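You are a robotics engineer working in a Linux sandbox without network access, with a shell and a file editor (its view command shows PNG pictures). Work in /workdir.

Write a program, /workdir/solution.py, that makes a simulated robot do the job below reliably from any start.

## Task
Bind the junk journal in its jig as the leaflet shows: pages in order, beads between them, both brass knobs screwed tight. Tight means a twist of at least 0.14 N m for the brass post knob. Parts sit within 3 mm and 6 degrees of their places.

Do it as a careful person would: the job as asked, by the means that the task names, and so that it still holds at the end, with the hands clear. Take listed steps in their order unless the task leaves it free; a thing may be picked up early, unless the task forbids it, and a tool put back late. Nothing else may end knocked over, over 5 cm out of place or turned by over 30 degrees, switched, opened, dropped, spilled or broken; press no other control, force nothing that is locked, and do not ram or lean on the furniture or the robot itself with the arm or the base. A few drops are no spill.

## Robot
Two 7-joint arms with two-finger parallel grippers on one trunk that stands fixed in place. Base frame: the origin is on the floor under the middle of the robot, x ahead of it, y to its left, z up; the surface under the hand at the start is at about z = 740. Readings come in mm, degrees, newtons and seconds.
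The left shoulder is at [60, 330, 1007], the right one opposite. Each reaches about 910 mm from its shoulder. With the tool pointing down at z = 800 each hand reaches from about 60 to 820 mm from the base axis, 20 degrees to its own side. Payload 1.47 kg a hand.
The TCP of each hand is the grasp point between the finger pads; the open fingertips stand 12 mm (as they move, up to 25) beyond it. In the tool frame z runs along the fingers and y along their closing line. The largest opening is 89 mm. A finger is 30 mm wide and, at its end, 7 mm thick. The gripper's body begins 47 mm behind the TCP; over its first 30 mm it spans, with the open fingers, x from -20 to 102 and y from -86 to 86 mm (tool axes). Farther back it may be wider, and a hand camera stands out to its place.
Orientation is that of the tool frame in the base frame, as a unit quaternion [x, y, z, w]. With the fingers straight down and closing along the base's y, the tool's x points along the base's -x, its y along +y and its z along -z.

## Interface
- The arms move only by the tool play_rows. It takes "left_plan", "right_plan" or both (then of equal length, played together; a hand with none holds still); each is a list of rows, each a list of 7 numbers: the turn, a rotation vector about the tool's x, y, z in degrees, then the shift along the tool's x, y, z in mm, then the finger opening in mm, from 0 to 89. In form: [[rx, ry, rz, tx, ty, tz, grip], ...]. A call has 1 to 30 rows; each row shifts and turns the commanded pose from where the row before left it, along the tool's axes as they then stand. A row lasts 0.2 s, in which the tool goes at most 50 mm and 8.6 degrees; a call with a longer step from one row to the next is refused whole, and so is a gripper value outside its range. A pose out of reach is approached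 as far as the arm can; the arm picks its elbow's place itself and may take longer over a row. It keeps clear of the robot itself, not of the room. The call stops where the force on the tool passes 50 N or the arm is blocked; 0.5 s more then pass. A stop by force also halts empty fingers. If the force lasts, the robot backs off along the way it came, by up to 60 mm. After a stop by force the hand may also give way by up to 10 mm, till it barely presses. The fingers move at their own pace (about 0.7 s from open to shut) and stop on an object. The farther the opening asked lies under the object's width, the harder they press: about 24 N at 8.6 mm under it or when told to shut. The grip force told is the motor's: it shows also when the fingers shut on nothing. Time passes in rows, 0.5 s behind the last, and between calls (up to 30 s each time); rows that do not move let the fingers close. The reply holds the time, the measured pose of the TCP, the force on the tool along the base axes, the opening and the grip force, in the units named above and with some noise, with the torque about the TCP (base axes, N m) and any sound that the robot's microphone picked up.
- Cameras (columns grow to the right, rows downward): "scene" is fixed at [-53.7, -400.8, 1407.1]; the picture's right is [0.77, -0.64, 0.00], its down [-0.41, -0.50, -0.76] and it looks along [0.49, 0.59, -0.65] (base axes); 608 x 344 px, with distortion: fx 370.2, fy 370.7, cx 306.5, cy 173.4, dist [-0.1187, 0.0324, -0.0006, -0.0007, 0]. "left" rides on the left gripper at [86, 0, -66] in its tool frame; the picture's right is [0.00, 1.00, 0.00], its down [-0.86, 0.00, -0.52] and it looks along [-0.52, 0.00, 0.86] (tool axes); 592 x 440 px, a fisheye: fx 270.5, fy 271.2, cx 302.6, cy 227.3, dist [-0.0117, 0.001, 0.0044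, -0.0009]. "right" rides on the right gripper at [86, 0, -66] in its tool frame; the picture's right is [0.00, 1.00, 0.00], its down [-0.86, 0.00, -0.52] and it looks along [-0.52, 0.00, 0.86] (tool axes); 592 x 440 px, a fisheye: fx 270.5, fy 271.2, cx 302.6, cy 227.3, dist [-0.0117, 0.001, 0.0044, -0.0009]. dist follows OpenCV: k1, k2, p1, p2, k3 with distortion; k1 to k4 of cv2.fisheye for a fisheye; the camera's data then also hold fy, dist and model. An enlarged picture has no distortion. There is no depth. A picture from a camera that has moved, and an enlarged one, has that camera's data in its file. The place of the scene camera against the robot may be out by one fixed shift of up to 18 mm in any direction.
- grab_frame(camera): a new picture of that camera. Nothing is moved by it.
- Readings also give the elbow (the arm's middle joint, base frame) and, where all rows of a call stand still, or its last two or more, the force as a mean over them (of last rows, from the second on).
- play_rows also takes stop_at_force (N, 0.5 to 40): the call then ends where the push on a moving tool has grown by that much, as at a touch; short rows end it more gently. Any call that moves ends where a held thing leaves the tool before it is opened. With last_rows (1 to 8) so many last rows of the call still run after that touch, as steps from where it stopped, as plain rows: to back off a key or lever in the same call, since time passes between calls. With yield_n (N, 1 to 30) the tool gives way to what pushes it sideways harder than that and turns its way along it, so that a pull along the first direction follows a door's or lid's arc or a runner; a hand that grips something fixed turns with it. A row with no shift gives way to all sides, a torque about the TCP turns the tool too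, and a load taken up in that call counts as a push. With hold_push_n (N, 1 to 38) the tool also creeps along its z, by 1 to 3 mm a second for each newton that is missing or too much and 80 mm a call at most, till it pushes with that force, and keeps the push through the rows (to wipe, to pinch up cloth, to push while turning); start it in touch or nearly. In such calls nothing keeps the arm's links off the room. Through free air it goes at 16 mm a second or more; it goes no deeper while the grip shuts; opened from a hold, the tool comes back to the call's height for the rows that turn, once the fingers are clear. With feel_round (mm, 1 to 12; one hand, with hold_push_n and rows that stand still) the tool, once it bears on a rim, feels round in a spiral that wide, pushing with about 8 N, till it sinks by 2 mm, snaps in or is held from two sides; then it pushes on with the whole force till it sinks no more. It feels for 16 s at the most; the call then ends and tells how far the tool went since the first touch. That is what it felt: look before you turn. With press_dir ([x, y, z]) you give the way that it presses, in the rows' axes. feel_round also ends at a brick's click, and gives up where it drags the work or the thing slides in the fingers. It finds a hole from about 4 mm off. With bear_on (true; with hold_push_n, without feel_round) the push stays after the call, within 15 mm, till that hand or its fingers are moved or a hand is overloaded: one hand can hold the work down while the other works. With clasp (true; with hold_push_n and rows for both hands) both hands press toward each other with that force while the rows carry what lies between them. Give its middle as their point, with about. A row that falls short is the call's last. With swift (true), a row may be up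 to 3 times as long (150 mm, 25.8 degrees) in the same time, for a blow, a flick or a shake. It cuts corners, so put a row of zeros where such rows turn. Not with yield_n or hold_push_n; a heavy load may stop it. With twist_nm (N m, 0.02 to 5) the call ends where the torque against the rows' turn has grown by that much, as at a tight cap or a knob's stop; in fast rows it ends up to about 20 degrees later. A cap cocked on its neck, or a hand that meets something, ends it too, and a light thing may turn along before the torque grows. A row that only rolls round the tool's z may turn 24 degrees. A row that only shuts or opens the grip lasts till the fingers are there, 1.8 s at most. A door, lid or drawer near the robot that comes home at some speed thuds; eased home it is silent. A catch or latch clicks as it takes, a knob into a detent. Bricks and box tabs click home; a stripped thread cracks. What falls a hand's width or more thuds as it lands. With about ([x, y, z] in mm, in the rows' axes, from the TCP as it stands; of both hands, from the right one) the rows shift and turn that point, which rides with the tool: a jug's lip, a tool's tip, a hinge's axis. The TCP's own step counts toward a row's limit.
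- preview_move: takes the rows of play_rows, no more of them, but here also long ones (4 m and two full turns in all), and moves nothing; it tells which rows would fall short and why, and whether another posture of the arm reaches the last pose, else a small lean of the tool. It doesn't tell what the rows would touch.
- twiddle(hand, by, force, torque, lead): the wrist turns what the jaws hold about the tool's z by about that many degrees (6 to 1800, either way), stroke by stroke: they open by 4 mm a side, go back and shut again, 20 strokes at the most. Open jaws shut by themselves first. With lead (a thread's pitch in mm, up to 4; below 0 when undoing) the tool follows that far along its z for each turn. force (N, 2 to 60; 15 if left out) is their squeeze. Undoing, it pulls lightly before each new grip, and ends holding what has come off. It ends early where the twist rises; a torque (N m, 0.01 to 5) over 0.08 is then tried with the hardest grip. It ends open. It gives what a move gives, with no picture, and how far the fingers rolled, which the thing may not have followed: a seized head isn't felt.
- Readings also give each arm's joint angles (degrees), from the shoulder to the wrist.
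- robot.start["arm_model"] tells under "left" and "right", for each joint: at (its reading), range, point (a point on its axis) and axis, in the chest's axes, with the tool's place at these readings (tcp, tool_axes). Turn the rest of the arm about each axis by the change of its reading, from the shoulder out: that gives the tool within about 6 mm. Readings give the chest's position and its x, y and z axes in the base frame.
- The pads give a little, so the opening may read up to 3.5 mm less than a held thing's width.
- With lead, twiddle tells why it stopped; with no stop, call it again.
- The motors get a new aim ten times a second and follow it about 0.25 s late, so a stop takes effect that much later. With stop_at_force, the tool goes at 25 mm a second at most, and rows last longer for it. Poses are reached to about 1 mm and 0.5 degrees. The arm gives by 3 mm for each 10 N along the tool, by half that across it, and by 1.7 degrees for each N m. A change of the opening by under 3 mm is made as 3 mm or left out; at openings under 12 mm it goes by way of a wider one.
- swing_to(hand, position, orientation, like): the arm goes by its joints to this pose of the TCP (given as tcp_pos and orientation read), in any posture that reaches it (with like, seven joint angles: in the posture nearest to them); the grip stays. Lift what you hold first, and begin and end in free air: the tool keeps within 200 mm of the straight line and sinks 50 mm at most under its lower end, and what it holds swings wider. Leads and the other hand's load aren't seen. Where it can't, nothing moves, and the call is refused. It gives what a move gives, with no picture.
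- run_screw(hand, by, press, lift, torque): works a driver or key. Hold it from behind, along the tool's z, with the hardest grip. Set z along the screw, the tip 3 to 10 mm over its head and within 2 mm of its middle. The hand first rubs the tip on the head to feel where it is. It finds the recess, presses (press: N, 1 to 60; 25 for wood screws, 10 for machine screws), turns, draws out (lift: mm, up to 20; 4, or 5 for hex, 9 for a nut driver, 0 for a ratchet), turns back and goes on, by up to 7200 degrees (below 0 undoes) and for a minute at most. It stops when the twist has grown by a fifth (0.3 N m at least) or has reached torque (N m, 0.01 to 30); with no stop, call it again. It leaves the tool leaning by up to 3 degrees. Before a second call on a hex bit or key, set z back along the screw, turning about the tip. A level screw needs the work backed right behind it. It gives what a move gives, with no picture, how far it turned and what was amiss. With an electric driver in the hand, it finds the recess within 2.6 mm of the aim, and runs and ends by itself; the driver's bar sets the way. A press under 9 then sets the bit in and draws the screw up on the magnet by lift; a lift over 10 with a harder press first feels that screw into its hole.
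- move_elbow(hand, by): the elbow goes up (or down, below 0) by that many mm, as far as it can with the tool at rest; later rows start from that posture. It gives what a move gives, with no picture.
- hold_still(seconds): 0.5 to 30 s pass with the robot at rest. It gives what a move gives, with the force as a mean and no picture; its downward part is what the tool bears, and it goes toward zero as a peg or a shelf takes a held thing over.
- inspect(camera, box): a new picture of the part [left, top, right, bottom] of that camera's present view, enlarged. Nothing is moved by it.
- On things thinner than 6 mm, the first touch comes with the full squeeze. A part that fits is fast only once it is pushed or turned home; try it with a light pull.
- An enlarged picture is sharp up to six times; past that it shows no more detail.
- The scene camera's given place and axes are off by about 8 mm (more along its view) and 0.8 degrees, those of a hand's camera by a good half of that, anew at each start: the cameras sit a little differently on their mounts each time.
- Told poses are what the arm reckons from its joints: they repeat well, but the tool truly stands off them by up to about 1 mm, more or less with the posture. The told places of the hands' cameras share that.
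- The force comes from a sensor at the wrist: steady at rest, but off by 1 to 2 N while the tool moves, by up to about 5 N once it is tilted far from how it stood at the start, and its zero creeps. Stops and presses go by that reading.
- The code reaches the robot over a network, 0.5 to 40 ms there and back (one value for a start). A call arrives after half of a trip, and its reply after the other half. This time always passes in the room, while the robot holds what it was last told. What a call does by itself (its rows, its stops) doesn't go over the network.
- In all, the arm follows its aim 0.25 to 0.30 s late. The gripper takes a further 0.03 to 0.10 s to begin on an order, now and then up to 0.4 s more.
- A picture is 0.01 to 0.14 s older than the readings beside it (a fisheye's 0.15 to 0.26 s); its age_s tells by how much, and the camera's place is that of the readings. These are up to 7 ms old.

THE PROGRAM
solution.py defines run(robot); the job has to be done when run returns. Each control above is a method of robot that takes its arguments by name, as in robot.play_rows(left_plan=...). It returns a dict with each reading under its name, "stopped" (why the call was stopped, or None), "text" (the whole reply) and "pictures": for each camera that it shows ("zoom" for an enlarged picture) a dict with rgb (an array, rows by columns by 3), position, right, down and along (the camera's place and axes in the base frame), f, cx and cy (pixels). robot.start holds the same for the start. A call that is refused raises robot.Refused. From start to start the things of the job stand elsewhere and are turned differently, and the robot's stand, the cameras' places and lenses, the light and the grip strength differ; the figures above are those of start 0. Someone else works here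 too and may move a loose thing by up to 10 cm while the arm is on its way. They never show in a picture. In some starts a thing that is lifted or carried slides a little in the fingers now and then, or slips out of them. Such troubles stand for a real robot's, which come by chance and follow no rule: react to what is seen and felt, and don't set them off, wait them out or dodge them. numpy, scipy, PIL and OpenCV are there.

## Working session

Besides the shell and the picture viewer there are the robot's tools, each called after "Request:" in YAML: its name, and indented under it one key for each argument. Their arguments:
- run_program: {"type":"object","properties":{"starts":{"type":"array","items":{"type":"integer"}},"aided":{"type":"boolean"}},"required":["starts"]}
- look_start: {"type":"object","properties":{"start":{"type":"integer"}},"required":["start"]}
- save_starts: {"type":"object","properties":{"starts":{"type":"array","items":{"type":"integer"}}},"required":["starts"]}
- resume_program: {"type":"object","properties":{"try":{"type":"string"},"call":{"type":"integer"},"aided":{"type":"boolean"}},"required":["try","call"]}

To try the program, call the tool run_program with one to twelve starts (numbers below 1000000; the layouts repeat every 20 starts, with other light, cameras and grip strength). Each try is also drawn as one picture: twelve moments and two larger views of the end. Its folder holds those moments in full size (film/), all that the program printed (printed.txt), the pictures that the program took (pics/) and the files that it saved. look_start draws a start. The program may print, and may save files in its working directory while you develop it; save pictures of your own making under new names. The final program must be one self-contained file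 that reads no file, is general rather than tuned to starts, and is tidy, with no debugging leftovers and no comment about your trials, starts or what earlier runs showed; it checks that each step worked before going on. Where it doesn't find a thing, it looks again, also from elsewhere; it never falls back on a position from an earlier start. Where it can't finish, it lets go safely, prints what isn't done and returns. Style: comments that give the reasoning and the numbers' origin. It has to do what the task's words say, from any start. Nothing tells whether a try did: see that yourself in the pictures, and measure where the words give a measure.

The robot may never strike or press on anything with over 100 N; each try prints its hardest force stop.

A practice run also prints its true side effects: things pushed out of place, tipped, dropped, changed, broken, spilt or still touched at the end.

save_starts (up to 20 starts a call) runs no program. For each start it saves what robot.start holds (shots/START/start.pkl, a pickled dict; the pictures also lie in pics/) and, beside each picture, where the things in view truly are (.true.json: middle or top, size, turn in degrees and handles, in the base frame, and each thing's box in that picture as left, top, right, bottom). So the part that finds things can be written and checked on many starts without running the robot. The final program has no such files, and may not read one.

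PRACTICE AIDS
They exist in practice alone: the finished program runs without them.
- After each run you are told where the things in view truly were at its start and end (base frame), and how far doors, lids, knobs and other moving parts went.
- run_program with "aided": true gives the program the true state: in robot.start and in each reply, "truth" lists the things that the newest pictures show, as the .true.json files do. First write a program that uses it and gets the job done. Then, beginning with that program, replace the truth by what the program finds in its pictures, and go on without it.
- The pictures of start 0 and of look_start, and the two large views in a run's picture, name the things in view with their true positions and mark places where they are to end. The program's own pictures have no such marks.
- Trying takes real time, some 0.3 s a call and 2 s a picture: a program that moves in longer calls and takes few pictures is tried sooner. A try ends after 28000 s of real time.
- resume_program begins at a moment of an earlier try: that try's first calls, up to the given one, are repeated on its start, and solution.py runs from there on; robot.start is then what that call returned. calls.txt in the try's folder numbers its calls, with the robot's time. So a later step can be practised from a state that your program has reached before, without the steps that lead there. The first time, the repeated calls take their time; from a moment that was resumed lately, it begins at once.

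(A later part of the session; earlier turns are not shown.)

Request:
run_program:
  starts: [20,21,22,23,24,25,26,27,28,29,34,39]

```text
start 20: the program ran to its end; ended at 1244 s after 695 calls; force stops 0; side effects: none; picture: runs/053_start20/film.png
truly, at the start (base frame, mm): spacer bead middle [272.0, 62.0, 750.0], turned -90.0 degrees; spacer bead middle [275.0, 23.0, 750.0], turned 11.0 degrees; cream journal page middle [428.0, 418.0, 751.0], turned -90.0 degrees; spacer bead middle [271.0, -42.0, 750.0], turned -90.0 degrees; spacer bead middle [271.0, -94.0, 750.0], turned -90.0 degrees; pink journal page middle [301.0, 568.0, 751.0], turned -90.0 degrees; spacer bead middle [284.0, -161.0, 750.0], turned 76.0 degrees; spacer bead middle [324.0, 61.0, 750.0], turned -90.0 degrees; blue journal page middle [429.0, 568.0, 751.0], turned -90.0 degrees; spacer bead middle [340.0, 3.0, 750.0], turned 151.0 degrees; spacer bead middle [323.0, -43.0, 750.0], turned -90.0 degrees; brown journal page middle [300.0, 418.0, 751.0], turned -90.0 degrees; spacer bead middle [323.0, -95.0, 750.0], turned -90.0 degrees; spacer bead middle [322.0, -147.0, 750.0], turned -90.0 degrees; front cover middle [436.0, 6.0, 753.0], turned -90.0 degrees; brass post knob middle [406.0, -119.0, 752.0], turned 90.0 degrees
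truly, at the end (base frame, mm): cream journal page middle [426.0, 221.0, 772.0], turned -91.0 degrees; pink journal page middle [425.0, 221.0, 784.0], turned -91.0 degrees; blue journal page middle [425.0, 221.0, 795.0], turned -91.0 degrees; brown journal page middle [424.0, 221.0, 806.0], turned -91.0 degrees; front cover middle [424.0, 221.0, 818.0], turned -92.0 degrees; brass post knob middle [396.0, 274.0, 821.0], turned -56.0 degrees; brass post knob middle [456.0, 273.0, 821.0], turned -36.0 degrees; back cover middle [425.0, 221.0, 788.0], turned -91.0 degrees; binding jig middle [425.0, 221.0, 749.0], turned -90.0 degrees; journal page board middle [368.0, 493.0, 744.0], turned -90.0 degrees; green t-shirt middle [576.0, -362.0, 772.0], its own corners (two of the hem, then the upper outer ends) [[581.0, -441.0, 741.0], [572.0, -369.0, 741.0], [674.0, -312.0, 741.0], [499.0, -417.0, 741.0]], the middle of its top edge [598.0, -278.0, 745.0], 20% lying open
The journal is bound and both knobs are tight.

start 21: the program ran to its end; ended at 1238 s after 661 calls; force stops 0; side effects: none; picture: runs/053_start21/film.png
truly, at the start (base frame, mm): spacer bead middle [370.0, 60.0, 750.0], turned -90.0 degrees; spacer bead middle [370.0, 8.0, 750.0], turned -90.0 degrees; cream journal page middle [547.0, 449.0, 751.0], turned -85.0 degrees; spacer bead middle [370.0, -44.0, 750.0], turned -90.0 degrees; spacer bead middle [370.0, -96.0, 750.0], turned -90.0 degrees; pink journal page middle [406.0, 586.0, 751.0], turned -85.0 degrees; spacer bead middle [370.0, -148.0, 750.0], turned -90.0 degrees; spacer bead middle [422.0, 60.0, 750.0], turned -90.0 degrees; blue journal page middle [533.0, 598.0, 751.0], turned -85.0 degrees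; spacer bead middle [422.0, 8.0, 750.0], turned -90.0 degrees; spacer bead middle [417.0, -27.0, 750.0], turned -54.0 degrees; brown journal page middle [420.0, 437.0, 751.0], turned -85.0 degrees; spacer bead middle [422.0, -96.0, 750.0], turned -90.0 degrees; spacer bead middle [422.0, -148.0, 750.0], turned -90.0 degrees; front cover middle [535.0, 5.0, 753.0], turned -90.0 degrees; brass post knob middle [505.0, -120.0, 752.0], turned 90.0 degrees
truly, at the end (base frame, mm): cream journal page middle [526.0, 220.0, 772.0], turned -91.0 degrees; pink journal page middle [526.0, 220.0, 784.0], turned -91.0 degrees; blue journal page middle [526.0, 220.0, 795.0], turned -91.0 degrees; brown journal page middle [526.0, 220.0, 806.0], turned -91.0 degrees; front cover middle [525.0, 220.0, 818.0], turned -92.0 degrees; brass post knob middle [557.0, 271.0, 821.0], turned -36.0 degrees; brass post knob middle [497.0, 273.0, 821.0], turned 11.0 degrees; back cover middle [526.0, 220.0, 788.0], turned -91.0 degrees; binding jig middle [526.0, 220.0, 749.0], turned -91.0 degrees; journal page board middle [480.0, 518.0, 744.0], turned -85.0 degrees
The journal is bound and both knobs are tight.

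start 22: the program ran to its end; ended at 1528 s after 847 calls; force stops 0; side effects: none; picture: runs/053_start22/film.png
truly, at the start (base frame, mm): spacer bead middle [270.0, 60.0, 750.0], turned -90.0 degrees; spacer bead middle [270.0, 8.0, 750.0], turned -90.0 degrees; cream journal page middle [418.0, 418.0, 751.0], turned -100.0 degrees; spacer bead middle [270.0, -44.0, 750.0], turned -90.0 degrees; spacer bead middle [253.0, -94.0, 750.0], turned 123.0 degrees; pink journal page middle [317.0, 587.0, 751.0], turned -100.0 degrees; spacer bead middle [270.0, -148.0, 750.0], turned -90.0 degrees; spacer bead middle [322.0, 60.0, 750.0], turned -90.0 degrees; blue journal page middle [443.0, 566.0, 751.0], turned -100.0 degrees; spacer bead middle [322.0, 8.0, 750.0], turned -90.0 degrees; spacer bead middle [322.0, -44.0, 750.0], turned -90.0 degrees; brown journal page middle [292.0, 440.0, 751.0], turned -100.0 degrees; spacer bead middle [322.0, -96.0, 750.0], turned -90.0 degrees; spacer bead middle [322.0, -148.0, 750.0], turned -90.0 degrees; front cover middle [435.0, 5.0, 753.0], turned -90.0 degrees; brass post knob middle [405.0, -120.0, 752.0], turned 90.0 degrees
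truly, at the end (base frame, mm): cream journal page middle [426.0, 220.0, 772.0], turned -92.0 degrees; pink journal page middle [426.0, 220.0, 784.0], turned -92.0 degrees; blue journal page middle [425.0, 220.0, 795.0], turned -92.0 degrees; brown journal page middle [425.0, 220.0, 806.0], turned -93.0 degrees; front cover middle [425.0, 220.0, 818.0], turned -93.0 degrees; brass post knob middle [397.0, 273.0, 821.0], turned -64.0 degrees; brass post knob middle [457.0, 271.0, 821.0], turned 4.0 degrees; back cover middle [426.0, 220.0, 788.0], turned -92.0 degrees; binding jig middle [426.0, 220.0, 749.0], turned -91.0 degrees; journal page board middle [371.0, 502.0, 744.0], turned -100.0 degrees; green t-shirt middle [576.0, -362.0, 772.0], its own corners (two of the hem, then the upper outer ends) [[581.0, -441.0, 741.0], [572.0, -369.0, 741.0], [674.0, -312.0, 741.0], [499.0, -417.0, 741.0]], the middle of its top edge [598.0, -278.0, 745.0], 20% lying open
bead 2 under the cream page: the bead slipped out of the fingers
knob 1: the knob slipped out of the fingers
tightening the knobs: the knob did not come up to its twist
The journal is bound and both knobs are tight.

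start 23: the program ran to its end; ended at 1288 s after 706 calls; force stops 0; side effects: none; picture: runs/053_start23/film.png
truly, at the start (base frame, mm): spacer bead middle [320.0, 10.0, 750.0], turned -90.0 degrees; spacer bead middle [310.0, -33.0, 750.0], turned -95.0 degrees; cream journal page middle [486.0, 402.0, 751.0], turned -85.0 degrees; spacer bead middle [320.0, -94.0, 750.0], turned -90.0 degrees; spacer bead middle [320.0, -146.0, 750.0], turned -90.0 degrees; pink journal page middle [346.0, 541.0, 751.0], turned -85.0 degrees; spacer bead middle [320.0, -198.0, 750.0], turned -90.0 degrees; spacer bead middle [361.0, 23.0, 750.0], turned 136.0 degrees; blue journal page middle [474.0, 552.0, 751.0], turned -85.0 degrees; spacer bead middle [372.0, -42.0, 750.0], turned -90.0 degrees; spacer bead middle [372.0, -94.0, 750.0], turned -90.0 degrees; brown journal page middle [359.0, 392.0, 751.0], turned -85.0 degrees; spacer bead middle [372.0, -146.0, 750.0], turned -90.0 degrees; spacer bead middle [372.0, -198.0, 750.0], turned -90.0 degrees; front cover middle [485.0, -45.0, 753.0], turned -90.0 degrees; brass post knob middle [455.0, -170.0, 752.0], turned 90.0 degrees
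truly, at the end (base frame, mm): cream journal page middle [475.0, 169.0, 772.0], turned -92.0 degrees; pink journal page middle [476.0, 169.0, 784.0], turned -92.0 degrees; blue journal page middle [476.0, 169.0, 795.0], turned -92.0 degrees; brown journal page middle [476.0, 169.0, 806.0], turned -92.0 degrees; front cover middle [475.0, 169.0, 818.0], turned -93.0 degrees; brass post knob middle [447.0, 222.0, 821.0], turned -13.0 degrees; brass post knob middle [507.0, 221.0, 821.0], turned -1.0 degrees; journal page board middle [420.0, 472.0, 744.0], turned -85.0 degrees; back cover middle [476.0, 169.0, 788.0], turned -92.0 degrees; binding jig middle [476.0, 170.0, 749.0], turned -91.0 degrees
knob 1: the knob is no longer where it was
The journal is bound and both knobs are tight.

start 24: the program ran to its end; ended at 1883 s after 1005 calls; force stops 0; side effects: none; picture: runs/053_start24/film.png
truly, at the start (base frame, mm): spacer bead middle [370.0, -90.0, 750.0], turned -90.0 degrees; spacer bead middle [370.0, -142.0, 750.0], turned -90.0 degrees; cream journal page middle [532.0, 304.0, 751.0], turned -88.0 degrees; spacer bead middle [370.0, -194.0, 750.0], turned -90.0 degrees; spacer bead middle [388.0, -238.0, 750.0], turned -65.0 degrees; pink journal page middle [400.0, 450.0, 751.0], turned -88.0 degrees; spacer bead middle [370.0, -298.0, 750.0], turned -90.0 degrees; spacer bead middle [422.0, -90.0, 750.0], turned -90.0 degrees; blue journal page middle [528.0, 454.0, 751.0], turned -88.0 degrees; spacer bead middle [422.0, -142.0, 750.0], turned -90.0 degrees; spacer bead middle [422.0, -194.0, 750.0], turned -90.0 degrees; brown journal page middle [404.0, 300.0, 751.0], turned -88.0 degrees; spacer bead middle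 [422.0, -246.0, 750.0], turned -90.0 degrees; spacer bead middle [422.0, -298.0, 750.0], turned -90.0 degrees; front cover middle [535.0, -145.0, 753.0], turned -90.0 degrees; brass post knob middle [505.0, -270.0, 752.0], turned 90.0 degrees
truly, at the end (base frame, mm): cream journal page middle [527.0, 71.0, 772.0], turned -92.0 degrees; pink journal page middle [527.0, 71.0, 784.0], turned -92.0 degrees; blue journal page middle [527.0, 71.0, 795.0], turned -92.0 degrees; brown journal page middle [527.0, 71.0, 806.0], turned -92.0 degrees; front cover middle [526.0, 71.0, 818.0], turned -93.0 degrees; brass post knob middle [558.0, 122.0, 821.0], turned -44.0 degrees; brass post knob middle [498.0, 124.0, 821.0], turned -24.0 degrees; journal page board middle [470.0, 377.0, 744.0], turned -88.0 degrees
knob 1: the knob is no longer where it was
knob 1: the knob found nothing to rest on
tightening the knobs: the knob did not come up to its twist
tightening the knobs: the knob did not come up to its twist
tightening the knobs: the knob did not come up to its twist
tightening the knobs: the knob did not come up to its twist
tightening the knobs: the knob did not come up to its twist
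tightening the knobs: the knob did not come up to its twist
Not done: tightening the knobs, and all that comes after it.

start 25: the program ran to its end; ended at 1458 s after 762 calls; force stops 0; side effects: none; picture: runs/053_start25/film.png
truly, at the start (base frame, mm): spacer bead middle [320.0, -90.0, 750.0], turned -90.0 degrees; spacer bead middle [336.0, -157.0, 750.0], turned -122.0 degrees; cream journal page middle [463.0, 281.0, 751.0], turned -88.0 degrees; spacer bead middle [320.0, -194.0, 750.0], turned -90.0 degrees; spacer bead middle [320.0, -246.0, 750.0], turned -90.0 degrees; pink journal page middle [331.0, 427.0, 751.0], turned -88.0 degrees; spacer bead middle [320.0, -298.0, 750.0], turned -90.0 degrees; spacer bead middle [385.0, -94.0, 750.0], turned -74.0 degrees; blue journal page middle [459.0, 431.0, 751.0], turned -88.0 degrees; spacer bead middle [372.0, -142.0, 750.0], turned -90.0 degrees; spacer bead middle [372.0, -194.0, 750.0], turned -90.0 degrees; brown journal page middle [336.0, 277.0, 751.0], turned -88.0 degrees; spacer bead middle [372.0, -246.0, 750.0], turned -90.0 degrees; spacer bead middle [368.0, -279.0, 750.0], turned -177.0 degrees; front cover middle [484.0, -179.0, 753.0], turned -179.0 degrees; brass post knob middle [474.0, -268.0, 752.0], turned -152.0 degrees
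truly, at the end (base frame, mm): cream journal page middle [475.0, 70.0, 772.0], turned -90.0 degrees; pink journal page middle [475.0, 70.0, 784.0], turned -90.0 degrees; blue journal page middle [475.0, 70.0, 795.0], turned -90.0 degrees; brown journal page middle [475.0, 70.0, 806.0], turned -91.0 degrees; front cover middle [474.0, 70.0, 818.0], turned -91.0 degrees; brass post knob middle [505.0, 122.0, 821.0], turned 168.0 degrees; brass post knob middle [445.0, 122.0, 821.0], turned -21.0 degrees; journal page board middle [401.0, 354.0, 744.0], turned -88.0 degrees
bead 1 under the brown page: the bead is no longer where it was
The journal is bound and both knobs are tight.

start 26: the program ran to its end; ended at 1370 s after 733 calls; force stops 0; side effects: none; picture: runs/053_start26/film.png
truly, at the start (base frame, mm): spacer bead middle [322.0, -38.0, 750.0], turned -90.0 degrees; spacer bead middle [322.0, -90.0, 750.0], turned -90.0 degrees; cream journal page middle [494.0, 368.0, 751.0], turned -80.0 degrees; spacer bead middle [321.0, -142.0, 750.0], turned -90.0 degrees; spacer bead middle [321.0, -194.0, 750.0], turned -90.0 degrees; pink journal page middle [342.0, 495.0, 751.0], turned -80.0 degrees; spacer bead middle [321.0, -246.0, 750.0], turned -90.0 degrees; spacer bead middle [362.0, -22.0, 750.0], turned -6.0 degrees; blue journal page middle [468.0, 516.0, 751.0], turned -80.0 degrees; spacer bead middle [362.0, -102.0, 750.0], turned 167.0 degrees; spacer bead middle [373.0, -142.0, 750.0], turned -90.0 degrees; brown journal page middle [367.0, 347.0, 751.0], turned -80.0 degrees; spacer bead middle [373.0, -194.0, 750.0], turned -90.0 degrees; spacer bead middle [373.0, -246.0, 750.0], turned -90.0 degrees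; front cover middle [487.0, -94.0, 753.0], turned -90.0 degrees; brass post knob middle [456.0, -218.0, 752.0], turned 90.0 degrees
truly, at the end (base frame, mm): cream journal page middle [477.0, 120.0, 772.0], turned -91.0 degrees; pink journal page middle [477.0, 121.0, 784.0], turned -91.0 degrees; blue journal page middle [476.0, 120.0, 795.0], turned -90.0 degrees; brown journal page middle [476.0, 120.0, 806.0], turned -91.0 degrees; front cover middle [475.0, 120.0, 818.0], turned -92.0 degrees; brass post knob middle [447.0, 173.0, 821.0], turned -25.0 degrees; brass post knob middle [507.0, 172.0, 821.0], turned -30.0 degrees; journal page board middle [422.0, 432.0, 744.0], turned -80.0 degrees; back cover middle [476.0, 120.0, 788.0], turned -91.0 degrees; binding jig middle [476.0, 121.0, 749.0], turned -91.0 degrees
bead 1 under the brown page: the bead is no longer where it was
The journal is bound and both knobs are tight.

start 27: the program ran to its end; ended at 1568 s after 852 calls; force stops 0; side effects: none; picture: runs/053_start27/film.png
truly, at the start (base frame, mm): spacer bead middle [414.0, 47.0, 750.0], turned 43.0 degrees; spacer bead middle [420.0, 8.0, 750.0], turned -90.0 degrees; cream journal page middle [574.0, 435.0, 751.0], turned -90.0 degrees; spacer bead middle [420.0, -44.0, 750.0], turned -90.0 degrees; spacer bead middle [420.0, -96.0, 750.0], turned -90.0 degrees; pink journal page middle [445.0, 584.0, 751.0], turned -90.0 degrees; spacer bead middle [420.0, -148.0, 750.0], turned -90.0 degrees; spacer bead middle [472.0, 60.0, 750.0], turned -90.0 degrees; blue journal page middle [573.0, 585.0, 751.0], turned -90.0 degrees; spacer bead middle [477.0, -3.0, 750.0], turned 119.0 degrees; spacer bead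 middle [472.0, -44.0, 750.0], turned -90.0 degrees; brown journal page middle [446.0, 434.0, 751.0], turned -90.0 degrees; spacer bead middle [472.0, -96.0, 750.0], turned -90.0 degrees; spacer bead middle [472.0, -148.0, 750.0], turned -90.0 degrees; front cover middle [585.0, 5.0, 753.0], turned -90.0 degrees; brass post knob middle [555.0, -120.0, 752.0], turned 90.0 degrees
truly, at the end (base frame, mm): cream journal page middle [576.0, 220.0, 772.0], turned -91.0 degrees; pink journal page middle [576.0, 220.0, 784.0], turned -91.0 degrees; blue journal page middle [576.0, 220.0, 795.0], turned -92.0 degrees; brown journal page middle [576.0, 220.0, 806.0], turned -92.0 degrees; front cover middle [575.0, 220.0, 818.0], turned -93.0 degrees; brass post knob middle [547.0, 273.0, 821.0], turned -33.0 degrees; brass post knob middle [607.0, 271.0, 821.0], turned 6.0 degrees; back cover middle [576.0, 220.0, 788.0], turned -91.0 degrees; journal page board middle [513.0, 509.0, 744.0], turned -90.0 degrees
bead 2 under the cream page: the bead is no longer where it was
knob 1: the knob is no longer where it was
tightening the knobs: the knob did not come up to its twist
tightening the knobs: the knob did not come up to its twist
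The journal is bound and both knobs are tight.

start 28: the program ran to its end; ended at 1276 s after 702 calls; force stops 0; side effects: none; picture: runs/053_start28/film.png
truly, at the start (base frame, mm): spacer bead middle [320.0, -40.0, 750.0], turned -90.0 degrees; spacer bead middle [320.0, -92.0, 750.0], turned -90.0 degrees; cream journal page middle [494.0, 321.0, 751.0], turned -91.0 degrees; spacer bead middle [320.0, -144.0, 750.0], turned -90.0 degrees; spacer bead middle [320.0, -196.0, 750.0], turned -90.0 degrees; pink journal page middle [369.0, 473.0, 751.0], turned -91.0 degrees; spacer bead middle [320.0, -248.0, 750.0], turned -90.0 degrees; spacer bead middle [371.0, -25.0, 750.0], turned -45.0 degrees; blue journal page middle [497.0, 471.0, 751.0], turned -91.0 degrees; spacer bead middle [372.0, -92.0, 750.0], turned -90.0 degrees; spacer bead middle [372.0, -144.0, 750.0], turned -90.0 degrees; brown journal page middle [366.0, 323.0, 751.0], turned -91.0 degrees; spacer bead middle [368.0, -182.0, 750.0], turned -156.0 degrees; spacer bead middle [372.0, -248.0, 750.0], turned -90.0 degrees; front cover middle [485.0, -95.0, 753.0], turned -90.0 degrees; brass post knob middle [455.0, -220.0, 752.0], turned 90.0 degrees
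truly, at the end (base frame, mm): cream journal page middle [472.0, 117.0, 772.0], turned -96.0 degrees; pink journal page middle [473.0, 117.0, 784.0], turned -95.0 degrees; blue journal page middle [473.0, 117.0, 795.0], turned -95.0 degrees; brown journal page middle [472.0, 117.0, 806.0], turned -95.0 degrees; front cover middle [471.0, 117.0, 818.0], turned -96.0 degrees; brass post knob middle [447.0, 172.0, 821.0], turned -115.0 degrees; brass post knob middle [507.0, 167.0, 821.0], turned -166.0 degrees; journal page board middle [435.0, 397.0, 744.0], turned -91.0 degrees; back cover middle [473.0, 117.0, 788.0], turned -95.0 degrees; binding jig middle [472.0, 118.0, 749.0], turned -95.0 degrees
The journal is bound and both knobs are tight.

start 29: the program ran to its end; ended at 1640 s after 884 calls; force stops 0; side effects: none; picture: runs/053_start29/film.png
truly, at the start (base frame, mm): spacer bead middle [370.0, -90.0, 750.0], turned -90.0 degrees; spacer bead middle [386.0, -149.0, 750.0], turned -163.0 degrees; cream journal page middle [545.0, 262.0, 751.0], turned -87.0 degrees; spacer bead middle [370.0, -194.0, 750.0], turned -90.0 degrees; spacer bead middle [370.0, -246.0, 750.0], turned -90.0 degrees; pink journal page middle [409.0, 405.0, 751.0], turned -87.0 degrees; spacer bead middle [370.0, -298.0, 750.0], turned -90.0 degrees; spacer bead middle [422.0, -90.0, 750.0], turned -90.0 degrees; blue journal page middle [537.0, 412.0, 751.0], turned -87.0 degrees; spacer bead middle [422.0, -142.0, 750.0], turned -90.0 degrees; spacer bead middle [422.0, -194.0, 750.0], turned -90.0 degrees; brown journal page middle [417.0, 255.0, 751.0], turned -87.0 degrees; spacer bead middle [422.0, -246.0, 750.0], turned -90.0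 degrees; spacer bead middle [422.0, -298.0, 750.0], turned -90.0 degrees; front cover middle [535.0, -145.0, 753.0], turned -90.0 degrees; brass post knob middle [505.0, -270.0, 752.0], turned 90.0 degrees
truly, at the end (base frame, mm): cream journal page middle [514.0, 64.0, 772.0], turned -104.0 degrees; pink journal page middle [514.0, 64.0, 784.0], turned -104.0 degrees; blue journal page middle [514.0, 64.0, 795.0], turned -105.0 degrees; front cover middle [512.0, 65.0, 818.0], turned -105.0 degrees; brass post knob middle [556.0, 107.0, 821.0], turned -19.0 degrees; brass post knob middle [498.0, 122.0, 821.0], turned 110.0 degrees; journal page board middle [481.0, 334.0, 744.0], turned -87.0 degrees
bead 1 under the brown page: the bead is no longer where it was
tightening the knobs: the knob does not show between the fingers
The journal is bound and both knobs are tight.

start 34: the program ran to its end; ended at 1346 s after 746 calls; force stops 0; side effects: none; picture: runs/053_start34/film.png
truly, at the start (base frame, mm): spacer bead middle [277.0, 36.0, 750.0], turned -103.0 degrees; spacer bead middle [269.0, -3.0, 750.0], turned -89.0 degrees; cream journal page middle [435.0, 411.0, 751.0], turned -93.0 degrees; spacer bead middle [269.0, -55.0, 750.0], turned -89.0 degrees; spacer bead middle [270.0, -107.0, 750.0], turned -89.0 degrees; pink journal page middle [315.0, 568.0, 751.0], turned -93.0 degrees; spacer bead middle [271.0, -159.0, 750.0], turned -89.0 degrees; spacer bead middle [320.0, 50.0, 750.0], turned -89.0 degrees; blue journal page middle [442.0, 561.0, 751.0], turned -93.0 degrees; spacer bead middle [321.0, -2.0, 750.0], turned -89.0 degrees; spacer bead middle [321.0, -54.0, 750.0], turned -89.0 degrees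; brown journal page middle [307.0, 418.0, 751.0], turned -93.0 degrees; spacer bead middle [322.0, -106.0, 750.0], turned -89.0 degrees; spacer bead middle [323.0, -158.0, 750.0], turned -89.0 degrees; front cover middle [434.0, -4.0, 753.0], turned -89.0 degrees; brass post knob middle [423.0, -119.0, 752.0], turned -52.0 degrees
truly, at the end (base frame, mm): cream journal page middle [425.0, 221.0, 772.0], turned -90.0 degrees; pink journal page middle [426.0, 220.0, 784.0], turned -90.0 degrees; blue journal page middle [425.0, 221.0, 795.0], turned -90.0 degrees; brown journal page middle [425.0, 221.0, 806.0], turned -91.0 degrees; front cover middle [424.0, 221.0, 818.0], turned -91.0 degrees; brass post knob middle [455.0, 273.0, 821.0], turned 152.0 degrees; brass post knob middle [395.0, 273.0, 821.0], turned 3.0 degrees; back cover middle [425.0, 221.0, 788.0], turned -90.0 degrees; binding jig middle [425.0, 221.0, 749.0], turned -90.0 degrees; journal page board middle [379.0, 489.0, 744.0], turned -93.0 degrees; green t-shirt middle [576.0, -362.0, 772.0], its own corners (two of the hem, then the upper outer ends) [[581.0, -441.0, 741.0], [572.0, -369.0, 741.0], [674.0, -312.0, 741.0], [499.0, -417.0, 741.0]], the middle of its top edge [598.0, -278.0, 745.0], 20% lying open
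The journal is bound and both knobs are tight.

start 39: the program ran to its end; ended at 1324 s after 698 calls; force stops 0; side effects: none; picture: runs/053_start39/film.png
truly, at the start (base frame, mm): spacer bead middle [252.0, 64.0, 750.0], turned -144.0 degrees; spacer bead middle [270.0, 8.0, 750.0], turned -90.0 degrees; cream journal page middle [418.0, 444.0, 751.0], turned -89.0 degrees; spacer bead middle [270.0, -44.0, 750.0], turned -90.0 degrees; spacer bead middle [270.0, -96.0, 750.0], turned -90.0 degrees; pink journal page middle [288.0, 592.0, 751.0], turned -89.0 degrees; spacer bead middle [261.0, -157.0, 750.0], turned -53.0 degrees; spacer bead middle [322.0, 60.0, 750.0], turned -90.0 degrees; blue journal page middle [416.0, 594.0, 751.0], turned -89.0 degrees; spacer bead middle [322.0, 8.0, 750.0], turned -90.0 degrees; spacer bead middle [322.0, -44.0, 750.0], turned -90.0 degrees; brown journal page middle [290.0, 442.0, 751.0], turned -89.0 degrees; spacer bead middle [306.0, -102.0, 750.0], turned 33.0 degrees; spacer bead middle [322.0, -148.0, 750.0], turned -90.0 degrees; front cover middle [435.0, 5.0, 753.0], turned -90.0 degrees; brass post knob middle [405.0, -120.0, 752.0], turned 90.0 degrees
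truly, at the end (base frame, mm): cream journal page middle [417.0, 224.0, 772.0], turned -99.0 degrees; pink journal page middle [416.0, 224.0, 784.0], turned -100.0 degrees; blue journal page middle [417.0, 224.0, 795.0], turned -100.0 degrees; brown journal page middle [416.0, 224.0, 806.0], turned -100.0 degrees; front cover middle [415.0, 224.0, 818.0], turned -101.0 degrees; brass post knob middle [455.0, 270.0, 821.0], turned 4.0 degrees; brass post knob middle [396.0, 280.0, 821.0], turned -35.0 degrees; back cover middle [416.0, 224.0, 788.0], turned -100.0 degrees; binding jig middle [416.0, 224.0, 749.0], turned -100.0 degrees; journal page board middle [357.0, 518.0, 744.0], turned -89.0 degrees; green t-shirt middle [576.0, -362.0, 772.0], its own corners (two of the hem, then the upper outer ends) [[581.0, -441.0, 741.0], [572.0, -369.0, 741.0], [674.0, -312.0, 741.0], [499.0, -417.0, 741.0]], the middle of its top edge [598.0, -278.0, 745.0], 20% lying open
knob 2: the knob is no longer where it was
The journal is bound and both knobs are tight.
```

```bash
cd /workdir/dev; for s in 20 21 22 23 24 25 26 27 28 29 34 39; do echo "== $s"; grep -E " (before|twist) " ../runs/053_start$s/log.txt | grep -v MISS | awk '/before/{y=$3;t=$4;next} {d=y-$6; while(d<-180)d+=360; while(d>180)d-=360; printf "%s w%s z%s t0 %s %s turned %.0f end %s grip %s\n",$1,$3,$4,t,$5,d,$7,$8}' | head -14; done
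```

```text
== 20
#658 w0.20 z0.00 t0 0.00 True turned 22 end -0.09 grip 23.10
#669 w0.20 z0.00 t0 0.02 True turned 46 end -0.06 grip 22.20
#680 w0.20 z0.00 t0 0.00 True turned 9 end -0.04 grip 21.90
#691 w0.20 z0.00 t0 0.00 True turned 5 end -0.09 grip 22.80
== 21
#624 w0.20 z-0.02 t0 -0.06 True turned 37 end -0.12 grip 27.10
#635 w0.20 z-0.01 t0 -0.01 True turned 43 end -0.09 grip 26.40
#646 w0.20 z-0.01 t0 0.00 True turned 3 end -0.05 grip 23.30
#657 w0.20 z0.00 t0 -0.01 True turned 3 end -0.10 grip 28.00
== 22
#733 w0.20 z-0.02 t0 -0.05 False turned 59 end 0.06 grip 17.20
#741 w0.17 z-0.02 t0 -0.02 True turned 29 end -0.06 grip 21.40
#754 w0.20 z-0.01 t0 0.00 False turned 60 end 0.12 grip 21.90
#762 w0.17 z-0.02 t0 -0.03 False turned 60 end 0.08 grip 22.40
#782 w0.20 z-0.02 t0 -0.02 False turned 60 end 0.02 grip 20.90
#789 w0.17 z-0.02 t0 -0.02 True turned 31 end -0.08 grip 22.00
#800 w0.20 z-0.03 t0 -0.03 False turned 60 end 0.10 grip 21.90
#807 w0.17 z-0.02 t0 -0.03 True turned 6 end -0.07 grip 22.50
#818 w0.20 z-0.02 t0 -0.02 False turned 60 end 0.02 grip 21.80
#825 w0.17 z-0.02 t0 0.00 True turned 25 end -0.07 grip 21.50
#836 w0.20 z-0.01 t0 0.00 False turned 60 end 0.13 grip 18.50
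#843 w0.17 z-0.01 t0 -0.01 True turned 3 end -0.07 grip 22.10
== 23
#641 w0.20 z0.02 t0 0.03 False turned 60 end 0.15 grip 21.30
#648 w0.17 z0.02 t0 0.03 True turned 12 end -0.04 grip 21.20
#659 w0.20 z0.01 t0 0.02 False turned 60 end 0.17 grip 22.90
#666 w0.17 z0.02 t0 0.02 True turned 2 end -0.02 grip 21.70
#677 w0.20 z0.02 t0 0.01 False turned 60 end 0.15 grip 21.40
#684 w0.17 z0.01 t0 0.04 True turned 15 end -0.02 grip 23.70
#695 w0.20 z0.03 t0 0.02 False turned 60 end 0.16 grip 23.00
#702 w0.17 z0.02 t0 0.03 True turned 5 end -0.03 grip 22.00
== 24
#786 w0.20 z0.00 t0 -0.02 False turned 60 end 0.12 grip 19.60
#793 w0.17 z0.00 t0 -0.01 False turned 59 end 0.13 grip 19.90
#813 w0.20 z0.00 t0 0.01 False turned 60 end 0.13 grip 19.80
#820 w0.17 z0.01 t0 -0.01 False turned 60 end 0.13 grip 19.60
#840 w0.20 z0.00 t0 0.00 False turned 60 end 0.13 grip 19.50
#847 w0.17 z0.00 t0 0.02 True turned 16 end -0.03 grip 19.80
#858 w0.20 z0.00 t0 0.01 False turned 60 end 0.06 grip 19.60
#865 w0.17 z0.01 t0 0.01 False turned 60 end 0.06 grip 19.80
#887 w0.20 z0.01 t0 0.00 False turned 59 end 0.14 grip 19.90
#894 w0.17 z0.00 t0 0.01 True turned 16 end -0.02 grip 19.80
#905 w0.20 z0.01 t0 0.01 False turned 60 end 0.05 grip 19.80
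#912 w0.17 z0.01 t0 0.00 False turned 60 end 0.05 grip 19.80
#933 w0.20 z0.00 t0 0.00 False turned 59 end 0.11 grip 19.10
#940 w0.17 z0.00 t0 0.00 True turned 15 end 0.07 grip 19.40
== 25
#725 w0.20 z-0.01 t0 -0.02 True turned 42 end -0.10 grip 28.10
#736 w0.20 z-0.01 t0 0.01 True turned 39 end -0.12 grip 22.60
#747 w0.20 z-0.01 t0 0.02 True turned 14 end -0.09 grip 23.20
#758 w0.20 z-0.02 t0 -0.01 True turned 1 end -0.13 grip 27.70
== 26
#696 w0.20 z0.00 t0 0.02 True turned 25 end -0.07 grip 27.80
#707 w0.20 z0.01 t0 0.00 True turned 24 end -0.10 grip 28.10
#718 w0.20 z0.01 t0 -0.02 True turned 19 end -0.08 grip 27.90
#729 w0.20 z0.01 t0 0.00 True turned 26 end -0.08 grip 27.60
== 27
#718 w0.20 z0.01 t0 0.01 False turned 60 end 0.05 grip 17.80
#725 w0.17 z0.01 t0 0.01 True turned 39 end -0.04 grip 20.30
#736 w0.20 z0.00 t0 0.02 False turned 60 end 0.13 grip 20.60
#743 w0.17 z0.01 t0 0.03 False turned 60 end 0.15 grip 20.90
#762 w0.20 z0.00 t0 0.01 False turned 60 end 0.11 grip 21.00
#769 w0.17 z0.02 t0 0.02 False turned 60 end 0.11 grip 20.50
#787 w0.20 z0.01 t0 0.02 False turned 60 end 0.06 grip 20.20
#794 w0.17 z0.01 t0 0.02 True turned 45 end -0.04 grip 20.20
#805 w0.20 z0.00 t0 0.02 False turned 60 end 0.12 grip 21.40
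#812 w0.17 z0.00 t0 0.01 True turned 5 end -0.04 grip 20.70
#823 w0.20 z0.00 t0 0.03 False turned 60 end 0.08 grip 20.60
#830 w0.17 z0.00 t0 0.03 True turned 45 end -0.04 grip 20.00
#841 w0.20 z0.01 t0 0.01 False turned 60 end 0.14 grip 20.50
#848 w0.17 z0.01 t0 0.01 True turned 6 end -0.04 grip 21.40
== 28
#651 w0.20 z0.01 t0 0.01 True turned 10 end -0.04 grip 22.60
#662 w0.20 z0.01 t0 0.03 True turned 14 end -0.08 grip 27.60
#673 w0.20 z0.01 t0 0.11 False turned 59 end 0.21 grip 27.70
#680 w0.17 z0.01 t0 0.00 True turned 16 end -0.11 grip 26.00
#691 w0.20 z0.01 t0 -0.04 False turned 59 end 0.09 grip 28.00
#698 w0.17 z0.01 t0 0.01 True turned 20 end -0.13 grip 27.20
== 29
#765 w0.20 z0.00 t0 -0.06 False turned 59 end 0.16 grip 28.00
#772 w0.17 z-0.01 t0 0.03 True turned 1 end -0.03 grip 27.90
#783 w0.20 z0.00 t0 0.05 True turned 33 end -0.12 grip 27.90
#794 w0.20 z-0.01 t0 0.05 False turned 59 end 0.18 grip 28.50
#801 w0.17 z0.00 t0 0.05 True turned 3 end -0.15 grip 27.90
#826 w0.20 z-0.01 t0 -0.07 False turned 60 end 0.24 grip 27.90
#833 w0.17 z0.00 t0 -0.03 True turned 7 end -0.07 grip 27.80
#844 w0.20 z0.00 t0 0.04 False turned 59 end 0.17 grip 28.40
#851 w0.17 z0.00 t0 -0.02 True turned 9 end -0.12 grip 27.60
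#862 w0.20 z0.00 t0 0.00 False turned 60 end 0.20 grip 28.40
#869 w0.17 z0.00 t0 0.03 True turned 9 end 0.04 grip 27.20
#880 w0.20 z0.00 t0 -0.04 True turned 12 end -0.07 grip 27.60
== 34
#681 w0.20 z0.01 t0 0.02 False turned 60 end 0.13 grip 23.30
#688 w0.17 z0.01 t0 0.02 True turned 2 end -0.07 grip 25.10
#699 w0.20 z0.00 t0 0.00 False turned 60 end 0.07 grip 24.20
#706 w0.17 z0.00 t0 0.02 True turned 34 end -0.08 grip 26.50
#717 w0.20 z0.00 t0 0.01 False turned 60 end 0.18 grip 23.60
#724 w0.17 z0.01 t0 -0.01 True turned 5 end -0.05 grip 23.00
#735 w0.20 z0.00 t0 0.01 False turned 60 end 0.08 grip 22.90
#742 w0.17 z0.01 t0 0.00 True turned 1 end -0.07 grip 28.10
== 39
#653 w0.20 z0.01 t0 0.03 True turned 20 end 0.04 grip 27.80
#665 w0.20 z0.01 t0 0.00 True turned 28 end -0.05 grip 23.20
#676 w0.20 z0.02 t0 0.05 True turned 33 end -0.08 grip 27.60
#687 w0.20 z0.02 t0 -0.04 False turned 60 end 0.13 grip 28.10
#694 w0.17 z0.02 t0 -0.03 True turned 43 end -0.08 grip 26.80
```

```bash
cd /workdir; grep -l twiddle runs/*/calls.txt | tr '\n' ' '; echo; grep -h twiddle runs/*/calls.txt | cut -c1-200 | tail -8; grep -h -i "twid\|stroke" runs/0[0-3]*/printed.txt | cut -c1-420 | tail -20; sed -n 776,794p runs/053_start24/poses.txt | cut -c1-230; grep -n "knob 1\|knob 2" runs/053_start24/log.txt | cut -c1-120
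```

```text
runs/029_start0/calls.txt runs/030_start0/calls.txt runs/031_start0/calls.txt runs/032_start0/calls.txt runs/033_start0/calls.txt runs/034_start0/calls.txt runs/035_start0/calls.txt runs/036_start0/calls.txt runs/037_start0/calls.txt runs/038_start0/calls.txt runs/040_start0/calls.txt 
413 693.1 s twiddle
414 718.6 s twiddle
413 693.1 s twiddle
414 718.6 s twiddle
413 693.1 s twiddle
414 718.6 s twiddle
413 693.1 s twiddle
414 718.6 s twiddle
strokes: 2
strokes: 3
strokes: 3 None ['stopped', 'text', 't', 'chest position', 'chest axes', 'fingers rolled', 'strokes', 'pictures']
776 play_rows left 1480.3 [556.4 122.9 842.2] 79.7 29.4 [8.5, 21.9, 15.2, 111.0, -7.3, 47.8, -72.8] [0.3, 0.1, 0.2] [-0.06, 0.05, 0.0]
777 play_rows left 1483.1 [496.4 123.7 868.7] 143.0 29.4 [15.8, 9.5, 9.9, 122.7, -2.4, 47.6, -10.0] [0.3, 0.1, 0.2] [-0.05, 0.06, 0.0]
778 hold_still left 1484.7 [496.5 123.7 868.6] 142.9 29.4 [15.8, 9.5, 9.9, 122.7, -2.4, 47.6, -10.0] [0.4, 0.2, 0.2] [-0.06, 0.06, 0.0]
779 inspect left None [496.5 123.7 868.6] 142.9 29.4 [15.8, 9.5, 9.9, 122.7, -2.4, 47.6, -10.0] [0.4, 0.2, 0.2] [-0.06, 0.06, 0.0]
780 play_rows left 1486.0 [496.7 123.3 861.7] 142.9 29.4 [15.8, 10.5, 9.8, 122.7, -2.6, 47.0, -9.8] [0.1, 0.4, 0.1] [-0.09, 0.03, 0.0]
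781 play_rows left 1488.5 [496.1 122.8 842.1] 142.9 29.4 [16.0, 12.5, 9.7, 123.7, -3.2, 44.1, -9.3] [0.4, 0.4, 0.5] [-0.1, 0.06, 0.0]
782 hold_still left 1490.1 [496.3 122.8 842.5] 142.9 29.4 [16.0, 12.5, 9.7, 123.7, -3.2, 44.1, -9.3] [0.4, 0.5, 0.4] [-0.11, 0.07, 0.01]
783 inspect left None [496.3 122.8 842.5] 142.9 29.4 [16.0, 12.5, 9.7, 123.7, -3.2, 44.1, -9.3] [0.4, 0.5, 0.4] [-0.11, 0.07, 0.01]
784 play_rows left 1491.4 [496.3 122.8 842.5] 142.9 29.4 [16.0, 12.5, 9.7, 123.7, -3.2, 44.1, -9.3] [0.2, 0.4, 0.5] [-0.1, 0.04, 0.0]
785 play_rows left 1492.6 [496.9 122.7 842.4] 142.9 21.8 [16.0, 12.6, 9.7, 123.6, -3.2, 44.1, -9.4] [0.1, 0.3, 0.4] [-0.1, 0.02, -0.02]
786 play_rows left 1499.2 [497.  122.5 842.3] 82.8 21.8 [9.3, 12.9, 16.5, 123.7, -5.5, 44.0, -67.7] [0.3, 0.2, 0.1] [-0.08, 0.04, 0.12]
787 play_rows left 1500.3 [497.  122.5 842.3] 82.8 30.1 [9.3, 12.9, 16.5, 123.7, -5.5, 44.0, -67.7] [0.1, 0.3, 0.2] [-0.08, 0.02, 0.0]
788 play_rows left 1502.9 [497.4 122.4 842.2] 142.4 30.1 [15.6, 12.8, 10.1, 123.4, -3.2, 44.2, -9.9] [0.2, 0.3, 0.1] [-0.09, 0.04, 0.0]
789 hold_still left 1504.5 [497.3 122.4 842.1] 142.4 30.1 [15.6, 12.8, 10.1, 123.4, -3.2, 44.2, -9.9] [0.3, 0.3, 0.1] [-0.08, 0.05, 0.01]
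790 inspect left None [497.3 122.4 842.1] 142.4 30.1 [15.6, 12.8, 10.1, 123.4, -3.2, 44.2, -9.9] [0.3, 0.3, 0.1] [-0.08, 0.05, 0.01]
791 play_rows left 1505.8 [497.3 122.4 842.1] 142.4 30.1 [15.6, 12.8, 10.1, 123.4, -3.2, 44.2, -9.9] [0.3, 0.3, 0.1] [-0.08, 0.05, 0.0]
792 play_rows left 1507.5 [497.3 122.5 842.2] 142.4 21.8 [15.6, 12.7, 10.1, 123.4, -3.2, 44.2, -9.9] [0.2, 0.5, 0.1] [-0.11, 0.05, -0.01]
793 play_rows left 1514.1 [497.5 123.4 842.2] 83.0 21.8 [8.8, 13.0, 16.9, 123.6, -5.2, 44.0, -68.0] [-0.2, 0.5, 0.0] [-0.1, 0.04, 0.13]
794 play_rows left 1515.3 [497.7 123.4 842.4] 82.5 30.1 [8.7, 13.0, 17.0, 123.6, -5.2, 44.1, -68.5] [0.0, 0.4, 0.0] [-0.09, 0.01, 0.0]
254:#533 MISS knob 1 the knob is no longer where it was
268:#576 MISS knob 1 the knob found nothing to rest on
303:#694 DONE knob 1 1294.00 [3.8, 13.4, 22.3, 123.6, -7.2, 44.4, -84.2] 
328:#776 DONE knob 2 1480.30 [8.5, 21.9, 15.2, 111.0, -7.3, 47.8, -72.8] 
```

```bash
cd /workdir; for s in 28 29 39 24; do echo == $s; grep -E "stroke" runs/053_start$s/log.txt | cut -c1-130; done; for s in 20 21 22 23 24 25 26 27 28 29 34 39; do echo -n "$s: "; grep " grip " runs/053_start$s/log.txt | awk '{printf "%s ", $NF}'; echo; done
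```

```text
== 28
#504 stroke 4.20 False 79.96 [-0.4, -0.3, -0.5] [0.03, -0.04, 0.03] -152.40
#512 stroke 3.66 False 79.85 [-2.3, 1.6, -0.2] [0.03, -0.07, 0.02] -152.10
#520 stroke 3.20 False 79.96 [-0.3, -0.3, -0.6] [0.03, -0.03, 0.0] -151.80
#528 stroke 2.67 False 79.75 [0.2, -0.4, -0.8] [0.01, -0.11, 0.02] -152.20
#536 stroke 1.80 False 79.82 [-0.6, 0.4, -0.6] [0.04, -0.07, -0.01] -151.90
#544 stroke 1.27 False 79.90 [-0.3, -0.1, -0.8] [0.03, -0.06, -0.01] -151.50
#552 stroke 0.80 True 134.50 [-0.4, -0.6, -0.8] [0.05, -0.01, -0.08] -97.00
#586 stroke 4.63 False 79.78 [-0.6, -0.6, -0.8] [0.07, -0.05, 0.02] -151.80
#595 stroke 3.71 False 79.76 [-1.5, 0.6, -0.6] [0.06, 0.0, -0.01] -152.50
#604 stroke 3.27 False 80.01 [-0.2, -0.6, -0.6] [0.07, 0.01, 0.02] -151.80
#613 stroke 2.57 False 79.71 [0.3, -0.7, -0.8] [0.0, -0.01, 0.02] -151.50
#622 stroke 2.06 False 80.16 [-0.2, -1.1, -0.7] [0.13, 0.0, 0.02] -152.30
#631 stroke 1.35 False 79.94 [-0.3, -0.8, -0.7] [0.15, -0.01, 0.04] -151.90
#640 stroke 0.46 True 134.52 [-1.1, 0.1, -0.3] [0.11, -0.05, -0.09] -97.80
== 29
#606 stroke 4.73 False 79.94 [-0.6, 0.2, 0.4] [0.02, -0.07, 0.01] -150.60
#614 stroke 4.12 False 79.79 [-0.3, -0.6, 0.6] [0.09, -0.04, 0.01] -150.40
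#622 stroke 3.34 False 79.79 [-0.3, 0.2, 1.2] [0.02, -0.06, 0.01] -150.20
#630 stroke 2.91 False 79.70 [-0.4, 0.0, 1.0] [0.06, -0.08, -0.01] -150.30
#638 stroke 2.04 False 79.92 [-0.6, 0.5, 0.8] [0.01, -0.09, -0.02] -149.90
#646 stroke 1.60 False 79.96 [-0.3, 0.1, 0.8] [0.03, -0.05, 0.0] -149.90
#654 stroke 0.96 True 156.21 [-1.0, -1.3, 0.9] [0.13, -0.07, -0.11] -75.60
#706 stroke 4.63 False 79.81 [-0.5, -0.1, 0.6] [0.07, -0.06, 0.01] -139.80
#714 stroke 3.77 False 79.82 [-0.7, 0.2, 1.2] [0.04, -0.1, 0.0] -139.40
#722 stroke 3.49 False 79.92 [-0.9, 0.0, 0.5] [0.09, -0.13, -0.01] -139.40
#730 stroke 2.71 False 80.15 [-0.8, -0.1, 0.5] [0.1, -0.09, 0.02] -139.40
#738 stroke 2.08 False 80.03 [-0.4, 0.1, 0.5] [0.06, -0.08, -0.01] -139.30
#746 stroke 1.50 False 79.91 [0.3, 0.5, 0.6] [0.05, -0.05, -0.02] -139.30
#754 stroke 0.90 True 155.03 [-0.5, 0.7, 0.4] [0.01, -0.06, -0.12] -69.60
== 39
#473 stroke 4.02 False 79.41 [-1.5, 0.1, 3.8] [0.05, -0.04, 0.03] -121.60
#481 stroke 3.24 False 79.54 [0.3, -1.0, -0.1] [0.07, -0.02, 0.02] -122.30
#489 stroke 2.39 False 79.88 [0.0, -0.8, -0.1] [0.06, -0.03, 0.0] -121.70
#497 stroke 1.98 False 79.44 [-0.2, -0.9, -0.2] [0.03, -0.09, 0.0] -123.00
#505 stroke 1.32 False 79.18 [-1.9, 0.2, 3.9] [0.05, -0.1, 0.02] -123.60
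#513 stroke 0.77 False 79.34 [-0.7, -0.7, 0.0] [0.14, -0.12, 0.0] -123.30
#521 stroke 0.13 True 151.17 [-0.6, -1.0, 0.0] [0.09, 0.05, -0.08] -62.00
#586 stroke 3.82 False 79.71 [-0.3, 0.9, 3.6] [0.13, -0.1, 0.02] -112.70
#595 stroke 3.43 False 80.25 [-0.2, -0.3, 0.2] [0.07, -0.05, 0.01] -112.10
#604 stroke 2.56 False 79.54 [-1.0, 0.4, 3.9] [0.01, 0.0, 0.02] -112.80
#613 stroke 2.11 False 79.86 [-0.6, 0.1, -0.1] [0.02, -0.08, -0.01] -114.20
#622 stroke 1.64 False 79.50 [-0.5, 0.8, 4.5] [0.03, 0.01, 0.02] -114.40
#631 stroke 0.88 False 79.68 [-1.0, -0.3, 3.9] [0.2, 0.01, 0.04] -114.70
#640 stroke 0.16 True 147.32 [-1.2, -0.3, 0.4] [0.05, -0.04, -0.09] -62.50
== 24
#645 stroke 4.30 False 79.64 [0.0, 0.7, 0.0] [-0.07, 0.07, 0.01] -144.90
#653 stroke 3.88 False 79.64 [0.2, 0.5, -0.2] [-0.08, 0.04, 0.02] -144.80
#661 stroke 3.30 False 79.73 [0.0, 1.2, 0.0] [-0.12, 0.04, 0.0] -144.60
#669 stroke 2.79 False 79.85 [0.2, 1.0, -0.1] [-0.11, 0.08, -0.01] -144.70
#677 stroke 1.99 False 79.64 [0.5, 0.6, -0.3] [-0.09, 0.09, 0.02] -144.90
#685 stroke 1.31 False 79.97 [0.1, 0.6, -0.1] [-0.1, 0.03, -0.01] -144.70
#693 stroke 0.92 True 142.48 [0.3, 0.6, -0.1] [-0.13, 0.03, -0.07] -84.20
#727 stroke 4.43 False 80.06 [0.0, 0.3, 0.1] [-0.06, 0.05, 0.01] -142.10
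#735 stroke 3.84 False 79.91 [-0.2, 0.5, 0.1] [-0.06, 0.02, 0.01] -143.10
#743 stroke 3.31 False 79.95 [0.1, 0.8, 0.1] [-0.06, 0.07, 0.0] -142.60
#751 stroke 2.82 False 79.74 [0.0, 0.6, 0.2] [-0.06, 0.03, 0.0] -142.70
#759 stroke 2.06 False 79.85 [-0.2, 0.6, 0.2] [-0.05, -0.01, -0.01] -142.70
#767 stroke 1.57 False 79.74 [-0.3, 0.5, 0.1] [-0.06, 0.02, -0.01] -142.50
#775 stroke 0.63 True 153.79 [-0.3, -0.3, 0.2] [-0.11, 0.05, -0.11] -73.20
20: 20.60 19.60 22.30 23.20 22.60 22.00 23.10 21.90 21.90 21.00 19.10 21.70 23.60 22.20 22.30 22.00 25.00 
21: 20.30 19.60 22.20 20.60 19.10 27.20 20.90 22.10 27.80 20.60 19.10 28.10 21.50 19.60 27.40 23.50 27.30 
22: 14.40 15.90 16.90 17.30 18.00 16.20 22.00 18.30 17.50 21.70 16.50 15.60 21.80 16.40 14.90 21.50 17.70 17.90 21.20 
23: 22.80 20.40 21.00 20.20 19.30 24.20 20.50 21.80 24.30 20.20 18.80 23.70 19.80 18.70 24.40 21.40 21.90 
24: 15.20 14.50 19.60 14.90 13.90 16.10 14.60 14.00 19.30 14.70 14.30 20.00 16.20 15.20 14.40 13.40 19.90 19.80 19.50 17.40 19.80 19.30 17.30 
25: 20.90 19.30 27.60 21.50 20.10 27.20 21.40 20.40 27.70 21.60 19.50 19.70 27.70 24.10 19.90 27.30 27.30 23.50 27.60 27.80 
26: 20.20 19.40 27.60 23.40 21.30 27.70 21.40 19.30 27.30 21.30 19.70 22.40 21.20 22.10 27.90 23.20 27.30 26.80 
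27: 15.70 15.00 20.80 17.00 16.60 17.90 15.20 14.60 20.60 17.60 14.20 20.90 16.70 15.40 20.50 17.70 17.40 17.50 
28: 22.60 19.50 27.30 20.80 19.30 27.60 21.60 19.70 22.30 20.70 22.60 27.60 23.00 20.10 25.40 22.60 23.50 
29: 21.80 19.50 27.90 24.50 19.70 27.20 21.30 20.10 25.40 19.50 21.20 19.70 28.00 21.00 22.20 19.90 27.30 27.40 27.90 23.80 28.10 23.80 
34: 23.00 23.40 25.10 23.30 23.00 26.00 23.90 22.30 24.50 20.90 19.70 24.50 20.60 19.30 24.60 22.80 23.90 
39: 21.90 19.30 27.10 20.50 19.30 27.00 23.40 24.10 27.50 22.60 20.90 22.00 20.70 22.00 27.60 27.50 27.60 
```

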